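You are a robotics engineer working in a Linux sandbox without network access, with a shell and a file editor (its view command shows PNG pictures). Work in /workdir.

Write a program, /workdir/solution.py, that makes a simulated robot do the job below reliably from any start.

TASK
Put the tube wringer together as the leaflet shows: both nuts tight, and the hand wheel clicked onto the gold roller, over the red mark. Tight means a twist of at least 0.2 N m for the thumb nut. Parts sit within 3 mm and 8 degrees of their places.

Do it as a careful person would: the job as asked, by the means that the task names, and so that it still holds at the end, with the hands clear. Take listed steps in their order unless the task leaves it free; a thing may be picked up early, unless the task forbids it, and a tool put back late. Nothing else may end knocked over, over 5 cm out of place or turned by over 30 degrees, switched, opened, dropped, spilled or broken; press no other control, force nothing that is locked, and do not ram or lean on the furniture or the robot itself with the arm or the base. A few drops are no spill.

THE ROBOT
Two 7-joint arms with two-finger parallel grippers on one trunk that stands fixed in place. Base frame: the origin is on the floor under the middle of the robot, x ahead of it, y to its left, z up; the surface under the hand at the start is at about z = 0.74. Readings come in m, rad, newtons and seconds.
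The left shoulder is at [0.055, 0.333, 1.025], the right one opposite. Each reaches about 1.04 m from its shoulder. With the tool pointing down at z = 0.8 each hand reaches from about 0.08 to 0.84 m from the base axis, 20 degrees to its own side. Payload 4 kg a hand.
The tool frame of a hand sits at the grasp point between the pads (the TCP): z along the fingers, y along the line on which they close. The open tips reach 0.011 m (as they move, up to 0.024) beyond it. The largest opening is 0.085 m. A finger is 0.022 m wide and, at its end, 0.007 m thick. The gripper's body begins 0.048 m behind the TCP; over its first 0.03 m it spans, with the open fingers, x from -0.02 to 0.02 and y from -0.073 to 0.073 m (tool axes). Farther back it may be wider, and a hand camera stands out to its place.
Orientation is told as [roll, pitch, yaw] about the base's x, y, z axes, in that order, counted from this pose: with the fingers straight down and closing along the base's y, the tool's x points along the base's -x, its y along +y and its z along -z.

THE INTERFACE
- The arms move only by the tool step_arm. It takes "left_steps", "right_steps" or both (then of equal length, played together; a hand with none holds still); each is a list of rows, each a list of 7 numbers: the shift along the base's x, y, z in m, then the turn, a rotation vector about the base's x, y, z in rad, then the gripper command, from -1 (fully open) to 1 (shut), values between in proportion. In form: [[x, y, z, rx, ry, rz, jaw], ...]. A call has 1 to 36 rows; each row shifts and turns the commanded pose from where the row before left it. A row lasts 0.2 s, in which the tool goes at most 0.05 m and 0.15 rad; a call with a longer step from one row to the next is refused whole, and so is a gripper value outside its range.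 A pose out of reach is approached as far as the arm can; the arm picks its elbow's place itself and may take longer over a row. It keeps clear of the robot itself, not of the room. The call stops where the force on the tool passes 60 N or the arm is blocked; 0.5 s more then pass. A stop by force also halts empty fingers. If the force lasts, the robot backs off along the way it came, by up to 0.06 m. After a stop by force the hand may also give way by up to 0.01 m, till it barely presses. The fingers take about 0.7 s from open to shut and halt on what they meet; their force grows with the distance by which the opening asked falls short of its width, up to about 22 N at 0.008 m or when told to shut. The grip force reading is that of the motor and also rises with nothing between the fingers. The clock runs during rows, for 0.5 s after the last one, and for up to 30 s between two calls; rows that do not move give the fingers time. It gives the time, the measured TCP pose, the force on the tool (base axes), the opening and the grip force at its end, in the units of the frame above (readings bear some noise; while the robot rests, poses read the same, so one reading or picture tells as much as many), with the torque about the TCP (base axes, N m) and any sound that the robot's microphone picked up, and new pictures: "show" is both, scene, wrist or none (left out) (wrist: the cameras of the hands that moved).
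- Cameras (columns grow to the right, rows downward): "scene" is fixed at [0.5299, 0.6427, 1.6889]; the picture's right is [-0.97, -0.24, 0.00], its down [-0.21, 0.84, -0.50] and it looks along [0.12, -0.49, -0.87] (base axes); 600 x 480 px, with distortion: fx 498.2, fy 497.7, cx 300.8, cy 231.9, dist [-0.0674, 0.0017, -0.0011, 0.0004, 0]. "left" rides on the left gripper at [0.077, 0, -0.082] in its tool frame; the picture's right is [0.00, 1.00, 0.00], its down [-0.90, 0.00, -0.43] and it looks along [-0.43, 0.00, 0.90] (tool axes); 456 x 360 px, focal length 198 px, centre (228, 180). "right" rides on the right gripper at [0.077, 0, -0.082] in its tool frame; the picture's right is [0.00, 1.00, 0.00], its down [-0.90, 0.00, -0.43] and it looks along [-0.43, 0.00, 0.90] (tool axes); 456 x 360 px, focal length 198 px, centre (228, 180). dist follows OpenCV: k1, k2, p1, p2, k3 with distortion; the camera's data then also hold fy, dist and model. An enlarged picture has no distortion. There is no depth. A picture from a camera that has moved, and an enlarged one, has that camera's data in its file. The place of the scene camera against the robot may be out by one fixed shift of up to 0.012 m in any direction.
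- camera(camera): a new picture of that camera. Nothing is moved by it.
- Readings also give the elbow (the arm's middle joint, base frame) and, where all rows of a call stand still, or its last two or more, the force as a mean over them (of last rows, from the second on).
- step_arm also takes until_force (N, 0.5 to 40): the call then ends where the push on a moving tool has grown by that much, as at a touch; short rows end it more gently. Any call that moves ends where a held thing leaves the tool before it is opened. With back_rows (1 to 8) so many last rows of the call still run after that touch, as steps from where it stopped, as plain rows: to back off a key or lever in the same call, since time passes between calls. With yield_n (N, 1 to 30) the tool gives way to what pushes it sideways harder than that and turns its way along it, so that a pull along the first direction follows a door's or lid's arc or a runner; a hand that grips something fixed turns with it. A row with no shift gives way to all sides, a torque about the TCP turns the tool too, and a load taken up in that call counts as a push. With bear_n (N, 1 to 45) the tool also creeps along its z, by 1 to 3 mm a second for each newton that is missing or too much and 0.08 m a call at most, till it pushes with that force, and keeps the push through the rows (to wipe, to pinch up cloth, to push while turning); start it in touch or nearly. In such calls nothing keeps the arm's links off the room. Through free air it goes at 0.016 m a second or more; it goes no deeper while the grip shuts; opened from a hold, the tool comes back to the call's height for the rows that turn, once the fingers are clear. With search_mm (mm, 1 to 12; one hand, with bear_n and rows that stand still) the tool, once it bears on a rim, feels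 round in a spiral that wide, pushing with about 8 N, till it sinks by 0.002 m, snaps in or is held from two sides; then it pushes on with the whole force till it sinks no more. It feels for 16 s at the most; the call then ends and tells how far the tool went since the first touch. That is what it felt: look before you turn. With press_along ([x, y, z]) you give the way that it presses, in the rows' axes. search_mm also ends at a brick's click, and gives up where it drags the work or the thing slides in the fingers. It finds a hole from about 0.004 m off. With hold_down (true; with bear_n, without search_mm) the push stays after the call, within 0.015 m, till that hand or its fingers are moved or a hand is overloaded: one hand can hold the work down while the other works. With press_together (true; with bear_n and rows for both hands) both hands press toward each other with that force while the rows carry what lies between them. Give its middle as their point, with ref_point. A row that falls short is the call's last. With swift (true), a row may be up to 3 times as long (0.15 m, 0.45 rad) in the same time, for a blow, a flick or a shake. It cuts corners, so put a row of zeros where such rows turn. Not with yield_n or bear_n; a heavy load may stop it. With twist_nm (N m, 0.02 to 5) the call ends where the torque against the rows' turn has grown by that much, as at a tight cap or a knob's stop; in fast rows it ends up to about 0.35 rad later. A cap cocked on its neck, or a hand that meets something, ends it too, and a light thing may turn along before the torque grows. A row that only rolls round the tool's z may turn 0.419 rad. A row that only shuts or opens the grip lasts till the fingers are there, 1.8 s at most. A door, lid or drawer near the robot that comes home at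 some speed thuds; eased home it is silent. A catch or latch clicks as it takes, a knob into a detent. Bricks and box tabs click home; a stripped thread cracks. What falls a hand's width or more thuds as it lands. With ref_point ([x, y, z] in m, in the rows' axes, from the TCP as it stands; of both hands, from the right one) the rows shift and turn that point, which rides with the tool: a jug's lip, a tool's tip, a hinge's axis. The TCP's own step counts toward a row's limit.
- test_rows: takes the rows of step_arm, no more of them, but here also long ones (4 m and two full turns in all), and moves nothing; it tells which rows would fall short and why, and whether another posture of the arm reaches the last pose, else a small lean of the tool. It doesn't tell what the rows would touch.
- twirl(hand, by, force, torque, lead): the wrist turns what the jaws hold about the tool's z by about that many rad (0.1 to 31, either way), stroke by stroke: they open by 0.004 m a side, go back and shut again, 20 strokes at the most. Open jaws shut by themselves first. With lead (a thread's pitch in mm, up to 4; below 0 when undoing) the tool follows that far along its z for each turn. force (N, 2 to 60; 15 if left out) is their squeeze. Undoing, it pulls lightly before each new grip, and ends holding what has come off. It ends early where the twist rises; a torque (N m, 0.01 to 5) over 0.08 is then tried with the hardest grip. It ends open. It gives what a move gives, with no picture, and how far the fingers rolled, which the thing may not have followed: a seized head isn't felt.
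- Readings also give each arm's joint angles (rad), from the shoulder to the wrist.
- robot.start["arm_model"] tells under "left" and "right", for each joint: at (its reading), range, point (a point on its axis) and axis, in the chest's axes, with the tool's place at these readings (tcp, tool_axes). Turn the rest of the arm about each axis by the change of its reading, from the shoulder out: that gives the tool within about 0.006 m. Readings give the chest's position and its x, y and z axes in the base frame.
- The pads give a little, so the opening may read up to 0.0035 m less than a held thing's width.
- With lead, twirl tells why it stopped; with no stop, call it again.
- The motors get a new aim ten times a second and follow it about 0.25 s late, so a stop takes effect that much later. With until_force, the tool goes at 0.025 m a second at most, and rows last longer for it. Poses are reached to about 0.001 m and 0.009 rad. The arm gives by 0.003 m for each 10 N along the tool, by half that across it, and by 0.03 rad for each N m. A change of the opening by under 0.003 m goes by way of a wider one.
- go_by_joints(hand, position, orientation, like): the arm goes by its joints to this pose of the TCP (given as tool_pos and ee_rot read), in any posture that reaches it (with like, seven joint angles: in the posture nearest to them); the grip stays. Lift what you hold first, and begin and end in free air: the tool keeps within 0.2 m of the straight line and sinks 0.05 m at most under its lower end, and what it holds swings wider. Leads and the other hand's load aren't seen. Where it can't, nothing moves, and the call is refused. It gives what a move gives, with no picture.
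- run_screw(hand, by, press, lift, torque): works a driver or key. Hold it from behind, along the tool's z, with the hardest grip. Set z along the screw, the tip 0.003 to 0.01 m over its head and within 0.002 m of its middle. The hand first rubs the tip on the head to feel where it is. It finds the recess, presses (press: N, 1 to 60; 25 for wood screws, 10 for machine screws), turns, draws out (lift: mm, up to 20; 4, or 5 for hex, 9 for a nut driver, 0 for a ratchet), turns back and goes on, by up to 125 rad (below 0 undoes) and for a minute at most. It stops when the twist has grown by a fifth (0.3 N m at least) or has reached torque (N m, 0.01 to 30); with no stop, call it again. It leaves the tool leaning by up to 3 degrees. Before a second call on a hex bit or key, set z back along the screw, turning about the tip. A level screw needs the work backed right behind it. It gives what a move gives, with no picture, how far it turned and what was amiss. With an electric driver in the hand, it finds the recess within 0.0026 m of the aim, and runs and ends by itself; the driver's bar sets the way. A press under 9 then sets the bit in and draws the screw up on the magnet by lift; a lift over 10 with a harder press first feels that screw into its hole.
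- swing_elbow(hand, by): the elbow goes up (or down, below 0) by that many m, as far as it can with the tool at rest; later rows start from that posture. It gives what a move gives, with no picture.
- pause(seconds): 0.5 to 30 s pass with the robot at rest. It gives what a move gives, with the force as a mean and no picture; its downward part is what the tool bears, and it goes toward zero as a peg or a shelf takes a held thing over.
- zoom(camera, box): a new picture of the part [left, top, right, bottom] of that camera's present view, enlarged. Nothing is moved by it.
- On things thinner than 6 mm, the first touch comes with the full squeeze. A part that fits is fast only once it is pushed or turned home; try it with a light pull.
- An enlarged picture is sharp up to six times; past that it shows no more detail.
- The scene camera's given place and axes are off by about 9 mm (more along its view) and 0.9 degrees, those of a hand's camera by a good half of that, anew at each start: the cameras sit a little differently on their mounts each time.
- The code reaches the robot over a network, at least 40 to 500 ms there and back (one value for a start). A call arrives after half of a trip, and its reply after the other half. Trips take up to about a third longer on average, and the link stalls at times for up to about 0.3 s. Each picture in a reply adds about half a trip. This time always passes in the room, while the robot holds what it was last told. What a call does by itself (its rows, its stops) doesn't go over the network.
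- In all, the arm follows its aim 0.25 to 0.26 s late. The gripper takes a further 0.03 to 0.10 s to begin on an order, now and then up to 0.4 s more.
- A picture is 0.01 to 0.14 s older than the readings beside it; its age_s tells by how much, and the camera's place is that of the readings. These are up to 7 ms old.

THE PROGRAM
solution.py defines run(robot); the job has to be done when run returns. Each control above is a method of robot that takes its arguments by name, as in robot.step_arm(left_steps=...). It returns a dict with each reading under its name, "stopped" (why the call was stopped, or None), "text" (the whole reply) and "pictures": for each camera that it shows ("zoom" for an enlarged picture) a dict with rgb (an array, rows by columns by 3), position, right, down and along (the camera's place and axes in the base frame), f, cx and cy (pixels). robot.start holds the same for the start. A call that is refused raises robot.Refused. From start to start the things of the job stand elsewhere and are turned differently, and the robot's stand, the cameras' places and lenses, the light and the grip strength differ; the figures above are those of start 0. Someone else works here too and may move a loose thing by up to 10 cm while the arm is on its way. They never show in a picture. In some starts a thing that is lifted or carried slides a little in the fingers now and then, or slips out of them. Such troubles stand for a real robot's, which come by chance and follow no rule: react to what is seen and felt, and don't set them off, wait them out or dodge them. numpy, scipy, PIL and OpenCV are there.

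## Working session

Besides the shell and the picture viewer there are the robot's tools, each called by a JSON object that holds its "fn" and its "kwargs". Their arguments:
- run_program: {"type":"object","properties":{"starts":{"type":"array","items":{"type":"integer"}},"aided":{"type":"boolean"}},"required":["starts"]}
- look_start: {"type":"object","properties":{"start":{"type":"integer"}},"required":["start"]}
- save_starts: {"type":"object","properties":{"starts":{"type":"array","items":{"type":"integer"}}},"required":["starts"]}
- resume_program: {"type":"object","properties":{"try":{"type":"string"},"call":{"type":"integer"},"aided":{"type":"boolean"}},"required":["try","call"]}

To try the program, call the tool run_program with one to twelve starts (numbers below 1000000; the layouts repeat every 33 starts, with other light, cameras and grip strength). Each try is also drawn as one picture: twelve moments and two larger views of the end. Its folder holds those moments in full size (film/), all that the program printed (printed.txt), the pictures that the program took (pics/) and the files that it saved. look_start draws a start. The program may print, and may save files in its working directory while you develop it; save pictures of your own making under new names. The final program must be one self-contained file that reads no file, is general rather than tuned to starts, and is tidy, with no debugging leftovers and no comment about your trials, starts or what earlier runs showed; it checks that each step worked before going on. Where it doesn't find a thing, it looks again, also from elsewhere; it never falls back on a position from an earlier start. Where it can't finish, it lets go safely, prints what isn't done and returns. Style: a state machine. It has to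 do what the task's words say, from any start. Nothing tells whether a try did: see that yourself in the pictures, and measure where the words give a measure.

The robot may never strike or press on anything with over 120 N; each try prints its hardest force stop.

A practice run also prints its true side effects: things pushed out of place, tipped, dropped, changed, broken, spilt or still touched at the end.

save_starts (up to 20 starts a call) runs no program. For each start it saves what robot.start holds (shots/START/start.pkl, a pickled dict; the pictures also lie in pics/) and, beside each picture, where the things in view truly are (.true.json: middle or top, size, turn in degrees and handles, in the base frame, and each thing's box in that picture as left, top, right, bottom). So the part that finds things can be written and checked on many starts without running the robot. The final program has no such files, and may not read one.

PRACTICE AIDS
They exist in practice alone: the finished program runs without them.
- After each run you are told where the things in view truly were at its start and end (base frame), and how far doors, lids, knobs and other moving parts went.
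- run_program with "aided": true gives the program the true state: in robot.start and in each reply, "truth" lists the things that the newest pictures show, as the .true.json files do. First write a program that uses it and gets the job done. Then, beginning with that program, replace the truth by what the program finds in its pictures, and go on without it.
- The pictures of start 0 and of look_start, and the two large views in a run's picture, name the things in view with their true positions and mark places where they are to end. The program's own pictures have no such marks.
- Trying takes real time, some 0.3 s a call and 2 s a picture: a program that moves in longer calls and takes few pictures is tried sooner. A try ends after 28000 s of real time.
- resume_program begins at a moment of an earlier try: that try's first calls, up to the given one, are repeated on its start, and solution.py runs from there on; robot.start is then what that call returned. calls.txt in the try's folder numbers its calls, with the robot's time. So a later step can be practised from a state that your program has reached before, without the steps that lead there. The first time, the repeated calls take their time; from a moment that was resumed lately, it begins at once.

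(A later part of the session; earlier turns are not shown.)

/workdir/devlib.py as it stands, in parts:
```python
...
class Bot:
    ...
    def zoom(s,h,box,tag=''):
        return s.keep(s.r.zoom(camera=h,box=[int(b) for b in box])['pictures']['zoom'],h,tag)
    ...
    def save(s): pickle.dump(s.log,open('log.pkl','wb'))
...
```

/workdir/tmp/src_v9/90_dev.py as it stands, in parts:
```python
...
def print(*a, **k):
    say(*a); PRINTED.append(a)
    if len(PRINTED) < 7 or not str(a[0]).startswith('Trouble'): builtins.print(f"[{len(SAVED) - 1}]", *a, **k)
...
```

View /workdir/runs/034_start76543/film.png

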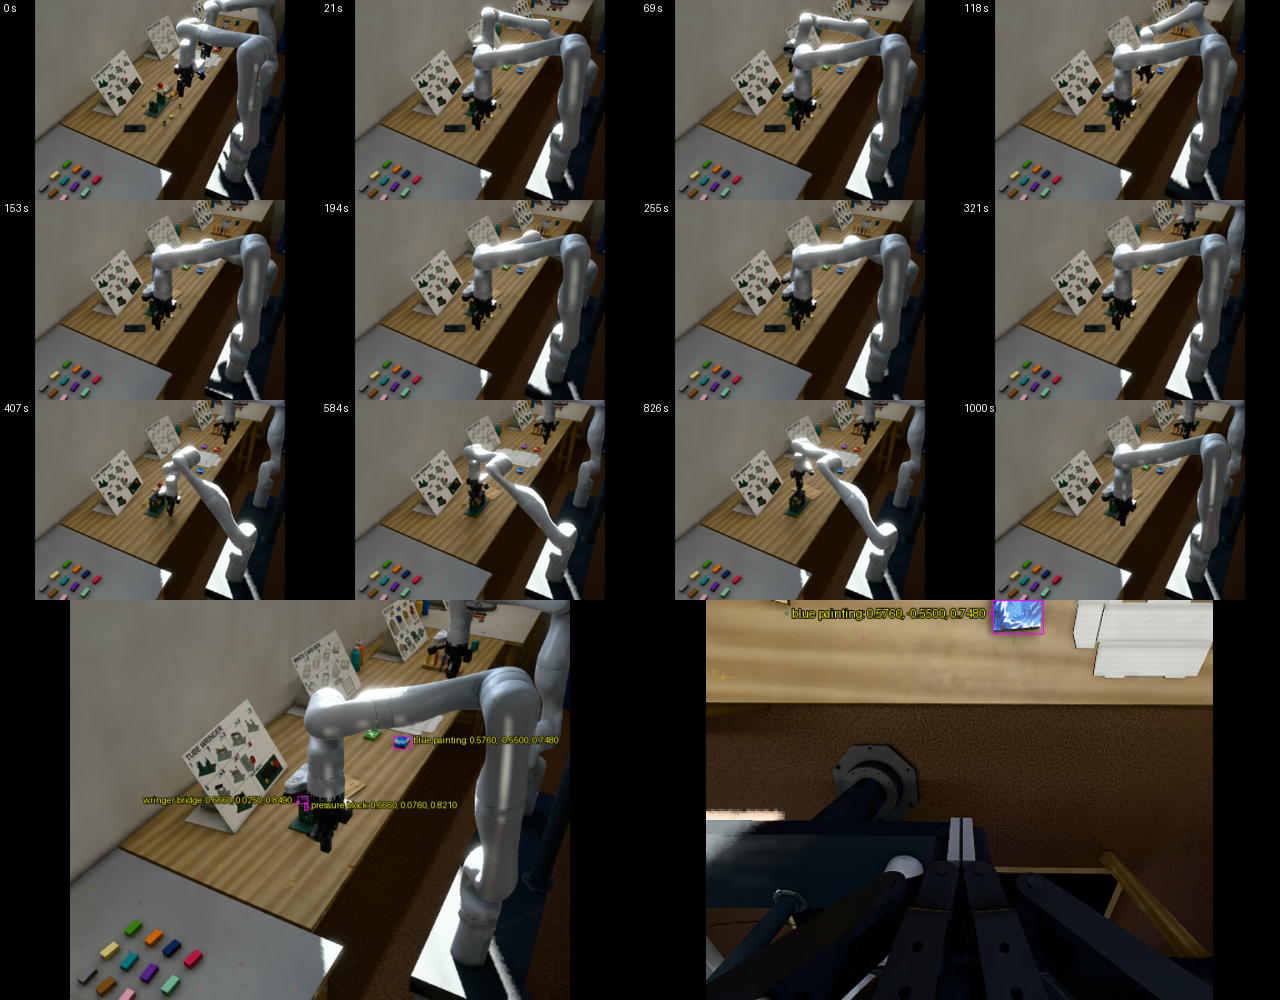

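```bash
cd /workdir && ls runs/034_start76543/ runs/034_start76543/film && ls runs/034_start76543/pics | tail -12 && tail -15 runs/034_start76543/calls.txt | cut -c1-220
```

```text
runs/034_start76543/:
calls.txt
film
film.png
pics
printed.txt
solution.py

runs/034_start76543/film:
00_0s.png
01_21s.png
02_69s.png
03_118s.png
04_153s.png
05_194s.png
06_255s.png
07_321s.png
08_407s.png
09_584s.png
10_826s.png
11_1000s.png
253_zoom.json
253_zoom.png
283_zoom.json
283_zoom.png
285_zoom.json
285_zoom.png
287_zoom.json
287_zoom.png
289_zoom.json
289_zoom.png
298_zoom.json
298_zoom.png
257 968.4 s step_arm
258 969.5 s step_arm
259 970.6 s step_arm
260 971.7 s step_arm
261 975.6 s step_arm
262 977.4 s step_arm
263 979.1 s step_arm
264 980.8 s step_arm
265 982.3 s step_arm
266 984.1 s step_arm
267 987.4 s step_arm
268 988.9 s step_arm
269 990.1 s go_by_joints
270 992.1 s step_arm
271 999.5 s go_by_joints
```

```bash
cd /workdir && python3 - <<'E'
from PIL import Image, ImageDraw
import glob
fs=sorted(glob.glob('runs/034_start76543/pics/*zoom.png'))[-8:]
W=480;H=380
im=Image.new('RGB',(W*4,H*2))
for i,f in enumerate(fs):
    a=Image.open(f).convert('RGB'); a.thumbnail((W,H)); ImageDraw.Draw(a).text((4,4),f[-12:],fill=(255,255,0)); im.paste(a,((i%4)*W,(i//4)*H))
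im.save('tmp/chk_76543.png')
E
```

```text
(no output)
```

View /workdir/tmp/chk_76543.png

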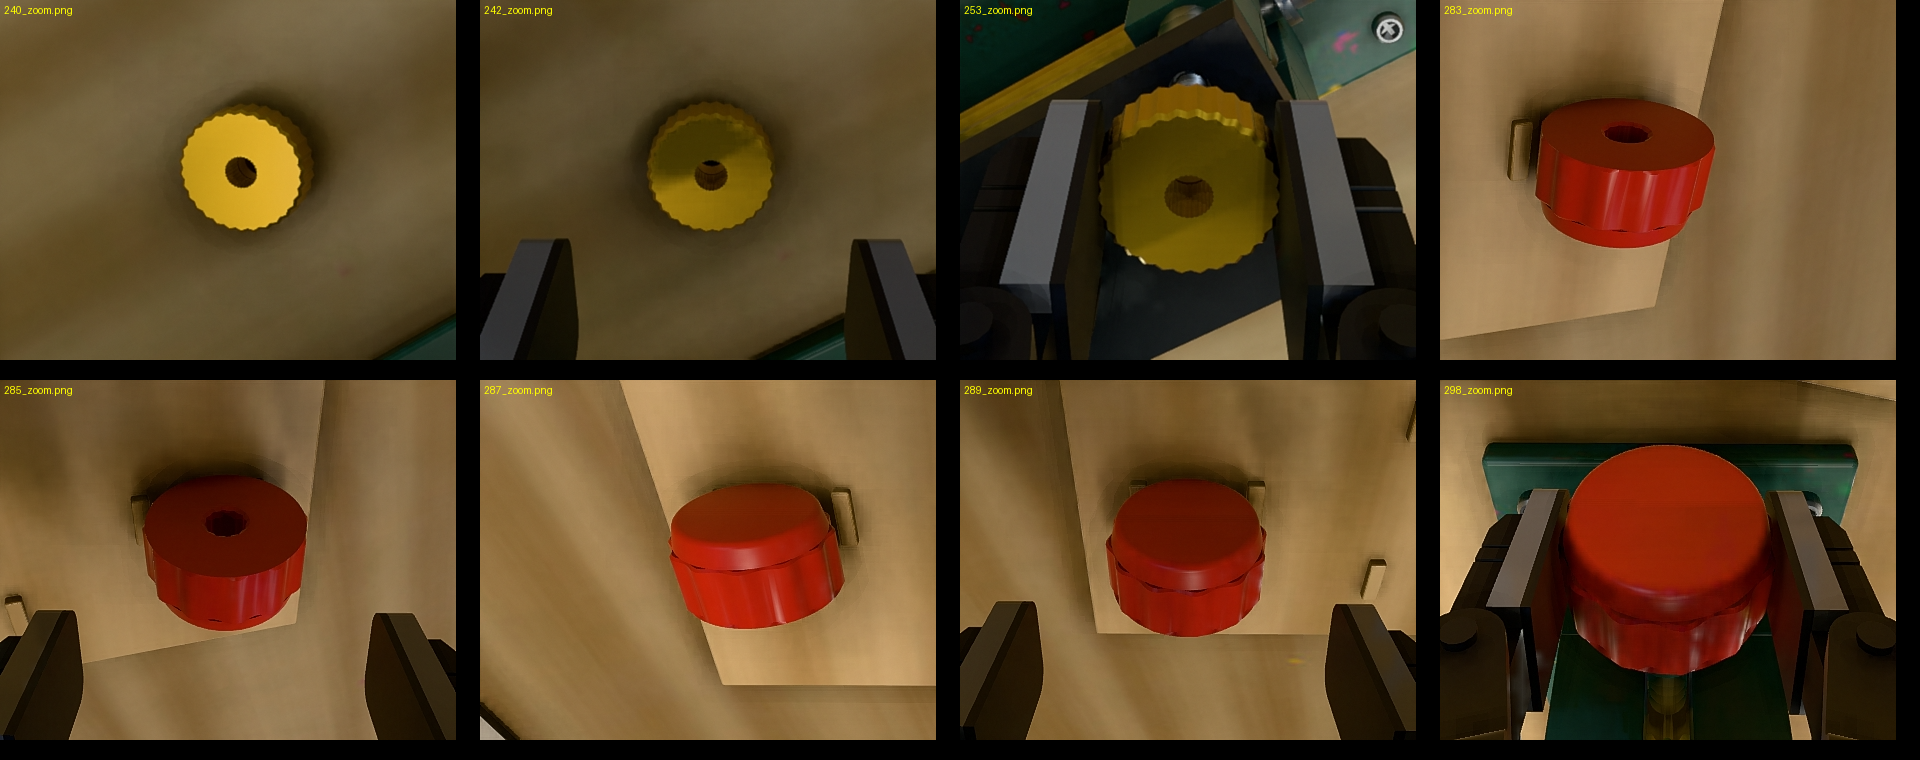

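```bash
cd /workdir && ls runs/034_start76543/pics | grep png | tail -25 | tr '\n' ' '; sed -n 205,256p runs/034_start76543/calls.txt | tr '\n' ';' | cut -c1-1800; python3 - <<'E'
from PIL import Image, ImageDraw
fs=['09_584s','10_826s','11_1000s']
im=Image.new('RGB',(1800,700))
for i,f in enumerate(fs):
    a=Image.open(f'runs/034_start76543/film/{f}.png').convert('RGB'); print(a.size)
    w,h=a.size
    c=a.crop((int(w*.40),int(h*.40),int(w*.60),int(h*.40+w*.2*7/6))).resize((600,700),Image.LANCZOS)
    im.paste(c,(i*600,0))
im.save('tmp/chk_76543b.png')
E
```

```text
095_zoom.png 104_zoom.png 115_zoom.png 130_zoom.png 133_zoom.png 141_zoom.png 150_zoom.png 166_zoom.png 168_zoom.png 170_zoom.png 173_zoom.png 175_zoom.png 177_zoom.png 187_zoom.png 204_zoom.png 206_zoom.png 214_zoom.png 240_zoom.png 242_zoom.png 253_zoom.png 283_zoom.png 285_zoom.png 287_zoom.png 289_zoom.png 298_zoom.png 205 678.5 s step_arm;206 680.6 s step_arm;207 681.9 s step_arm;208 683.0 s step_arm;209 684.1 s step_arm;210 685.6 s step_arm;211 687.5 s step_arm;212 691.0 s step_arm;213 692.0 s step_arm;214 692.4 s zoom;215 693.8 s step_arm;216 695.0 s step_arm;217 696.1 s step_arm;218 698.7 s step_arm;219 734.2 s twirl;220 736.0 s step_arm;221 780.6 s twirl;222 782.2 s step_arm;223 826.2 s twirl;224 827.8 s step_arm;225 872.1 s twirl;226 873.7 s step_arm;227 900.2 s twirl;228 901.8 s step_arm;229 913.4 s twirl;230 914.7 s step_arm;231 916.5 s step_arm;232 918.1 s step_arm;233 919.4 s step_arm;234 922.5 s step_arm;235 924.2 s step_arm;236 925.8 s step_arm;237 930.0 s go_by_joints;238 934.4 s step_arm;239 934.8 s zoom;240 937.3 s step_arm;241 937.8 s zoom;242 945.4 s step_arm;243 945.8 s zoom;244 947.9 s step_arm;245 948.3 s zoom;246 951.5 s step_arm;247 953.5 s step_arm;248 954.7 s step_arm;249 955.9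 s step_arm;250 957.9 s step_arm;251 959.9 s step_arm;252 963.1 s step_arm;253 964.4 s step_arm;254 964.8 s zoom;255 966.1 s step_arm;256 967.3 s step_arm;
(640, 400)
(640, 400)
(640, 400)
```

View /workdir/tmp/chk_76543b.png

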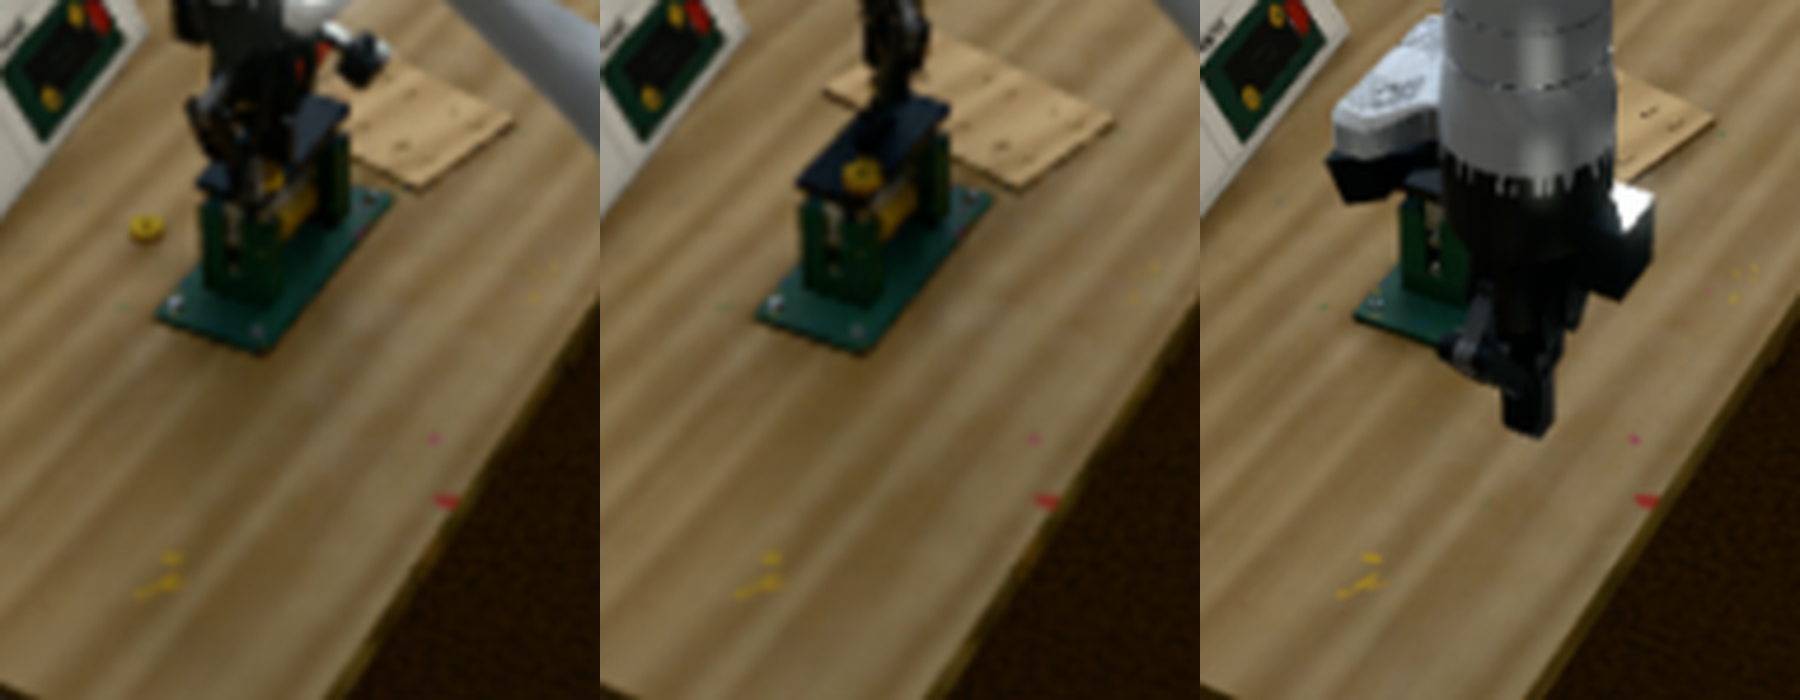

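```bash
cd /workdir && cmp solution.py runs/034_start76543/solution.py && cp solution.py tmp/final_034.py && cat > solution.py <<'E'
import numpy as np
def run(robot):
    r = robot.pause(seconds=0.5)
    p = np.array(r["left_tool_pos"]); print(p, r["left_ee_rot"])
    up = max(0.0, 0.99 - p[2])
    rows = [[0, 0, up / 5, 0, 0, 0, -1]] * 5
    d = (np.array([0.666, 0.025]) - p[:2]) / 12
    rows += [[float(d[0]), float(d[1]), 0, 0, 0, 0, -1]] * 12
    robot.step_arm(left_steps=[[float(v) for v in row] for row in rows], show="both")
    robot.zoom(camera="left", box=[128, 60, 328, 260])
E
```

```text
(no output)
```

{"fn": "resume_program", "kwargs": {"try": "034_start76543", "call": 271, "aided": false}}

```text
start 76543: the program ran to its end; ended at 1007 s after 3 calls; force stops 0; side effects: none; picture: runs/035_start76543/film.png
truly, at the start (base frame, m): gold roller middle [0.622, -0.167, 0.761], turned 24.0 degrees; silver roller middle [0.688, -0.171, 0.761], turned -6.0 degrees; pressure block middle [0.544, 0.158, 0.755], turned 95.0 degrees; pressure block middle [0.529, -0.042, 0.755], turned 19.0 degrees; wringer bridge middle [0.69, 0.271, 0.752], turned 29.0 degrees; hand wheel middle [0.759, -0.189, 0.769], turned 166.0 degrees; thumb nut middle [0.541, 0.073, 0.747], turned 125.0 degrees; thumb nut middle [0.762, 0.047, 0.747], turned -131.0 degrees; roller rest middle [0.692, -0.173, 0.746], turned -104.0 degrees
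truly, at the end (base frame, m): gold roller middle [0.666, 0.015, 0.775], turned 13.0 degrees; silver roller middle [0.666, 0.025, 0.801], turned 11.0 degrees; pressure block middle [0.666, 0.076, 0.821], turned -90.0 degrees; wringer bridge middle [0.666, 0.025, 0.849], turned -90.0 degrees; hand wheel middle [0.667, -0.053, 0.775], turned -180.0 degrees; thumb nut middle [0.647, 0.076, 0.853], turned 168.0 degrees; thumb nut middle [0.685, -0.026, 0.853], turned -155.0 degrees; blue painting middle [0.576, -0.55, 0.748], turned -86.0 degrees; tube wringer leaflet middle [0.969, 0.036, 0.873], turned -83.0 degrees; roller rest middle [0.693, -0.173, 0.746], turned -104.0 degrees
[0.3899 0.4703 1.0851] [-0.002, 0.002, 3.14]
```

```bash
cd /workdir && cp tmp/final_034.py solution.py && cmp solution.py runs/034_start76543/solution.py && echo restored && ls runs/035_start76543/pics && grep -n "#" solution.py | cut -c1-150 | head -80; grep -n -i "trial\|start [0-9]\|earlier run\|debug\|TODO" solution.py; grep -n "print(" solution.py
```

```text
restored
319_left.json
319_left.png
319_scene.json
319_scene.png
320_zoom.json
320_zoom.png
29:# ---------------------------------------------------------------- geometry
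82:# ---------------------------------------------------------------- shapes (sizes in mm)
212:# ---------------------------------------------------------------- the wringer and the gripper
213:# The frame's axes: x along the rollers toward the red mark, z up from the table.
288:# ---------------------------------------------------------------- seeing
494:# ---------------------------------------------------------------- an arm
526:        self.frame = None        # the wringer's pose as this hand's camera gives it
527:        self.misfits = 0         # failed tries to find that pose
529:        self.load = None         # the width of what the fingers hold
533:    # readings
553:    # reach
607:    # moves
682:    # pictures
713:# ---------------------------------------------------------------- the parts, and how each is held
741:    tipped: np.ndarray       # the turn from its usual way, a rotation vector in degrees
742:    height: float            # of its origin, mm
743:    period: float            # the least turn about the vertical that leaves it looking much the same, degrees
744:    turns: list              # turns that make no difference to its use
745:    grasps: dict             # by the way of lying that they lead to; 0 is the usual one
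746:    two_ended: bool = False  # half a turn changes its look only a little
747:    credit: float = 0        # added to its score, where many of its edges are faint
762:    spin: np.ndarray         # the axis about which it is round, or zeros
763:    rests: list              # the usual one first
807:    place: tuple             # of the part's origin in the frame's axes, mm
808:    travel: tuple            # from its place back to where it first meets the frame, mm
809:    short: float = 0         # how far from its place it stops when merely pushed, mm
868:    spheres = [(80, 0, -98, 23)] + [(57, y, -153, 23) for y in (-33, -11, 11, 33)]                      # cameras
869:    spheres += [(-47, y, z, 11) for y in (-10, 0, 10) for z in (-91, -103, -115)]                       # socket
870:    spheres += [(0, 0, z, 44) for z in range(-145, -330, -25)]                                          # wrist
872:    spheres += [(0, y, z, 20) for y in (-26, -9, 9, 26) for z in (-66, -85)]                            # palm
877:        spheres += [(x, s * (gap + y), tip - z, 0) for x in np.linspace(-11, 11, 6)                     # finger
907:# ---------------------------------------------------------------- finding parts in a view
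985:    most = 12 if shape.reach < 0.02 else 6       # shadows and stains pass for small parts more often
1004:# ---------------------------------------------------------------- the job
1006:HIGH, LOW = 0.14, 0.055      # heights over the table that clear the wringer, and the loose parts
1010:TOUCH_GIVE = 0.7 * MM        # of the arm, in a light touch
1014:FIRM_HOLD, LOOSE_HOLD = (0.8 * MM, 0.015, 1.5 * MM), (4 * MM, 0.15, 4 * MM)     # shift, pitch, blur
1015:NUT_TORQUES = 0.28, 0.22     # asked at first, and at last of fingers that slip on the rim
1017:MOST_STATES = 90             # spent on one step of the leaflet
1026:    opening: float = 0           # of the fingers on their way to the part
1027:    tool: np.ndarray = None      # in the part's axes
1028:    start: np.ndarray = None     # the part's pose at either end, of all that are equivalent
1043:        self.arm = None          # the arm that is out over the table
1045:        self.done = []           # steps
1046:        self.loose = []          # parts on the table
1048:        self.mistaken = []       # parts that were not there on a closer look
1049:        self.upset = []          # kinds of part that may have fallen over
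1050:        self.failed = []         # (arm, pose) where the hand had no luck
1052:        self.states = 0          # spent on this step
1053:        self.looks = 0           # at a part, since the last pick or survey
1054:        self.part = None         # the part in work
1056:        self.in_hand = None      # its pose in the tool's axes
1057:        self.aim = None          # the pose at which the hand is about to work
1058:        self.at_place = False    # whether the part in work has been brought to its place
1075:    # ------------------------------------------------------------ what stands where
1099:    # ------------------------------------------------------------ getting about
1160:    # ------------------------------------------------------------ finding the frame and the parts
1282:        gold_first = sorted(ranked, key=lambda part: part.kind is not GOLD_ROLLER)       # in sun it looks silver
1287:    # ------------------------------------------------------------ planning
1396:    # ------------------------------------------------------------ picking
1498:    # ------------------------------------------------------------ fitting
1624:    # ------------------------------------------------------------ when something goes wrong, and at the end
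1067:                print(f"Trouble: {trouble}")
1582:                print(f"A thumb nut is tight to {torque:.2f} N m.")
1682:                print(f"Trouble: {trouble}")
1684:        print(f"Not fitted: {', '.join(left)}." if left else "The tube wringer is assembled.")
```

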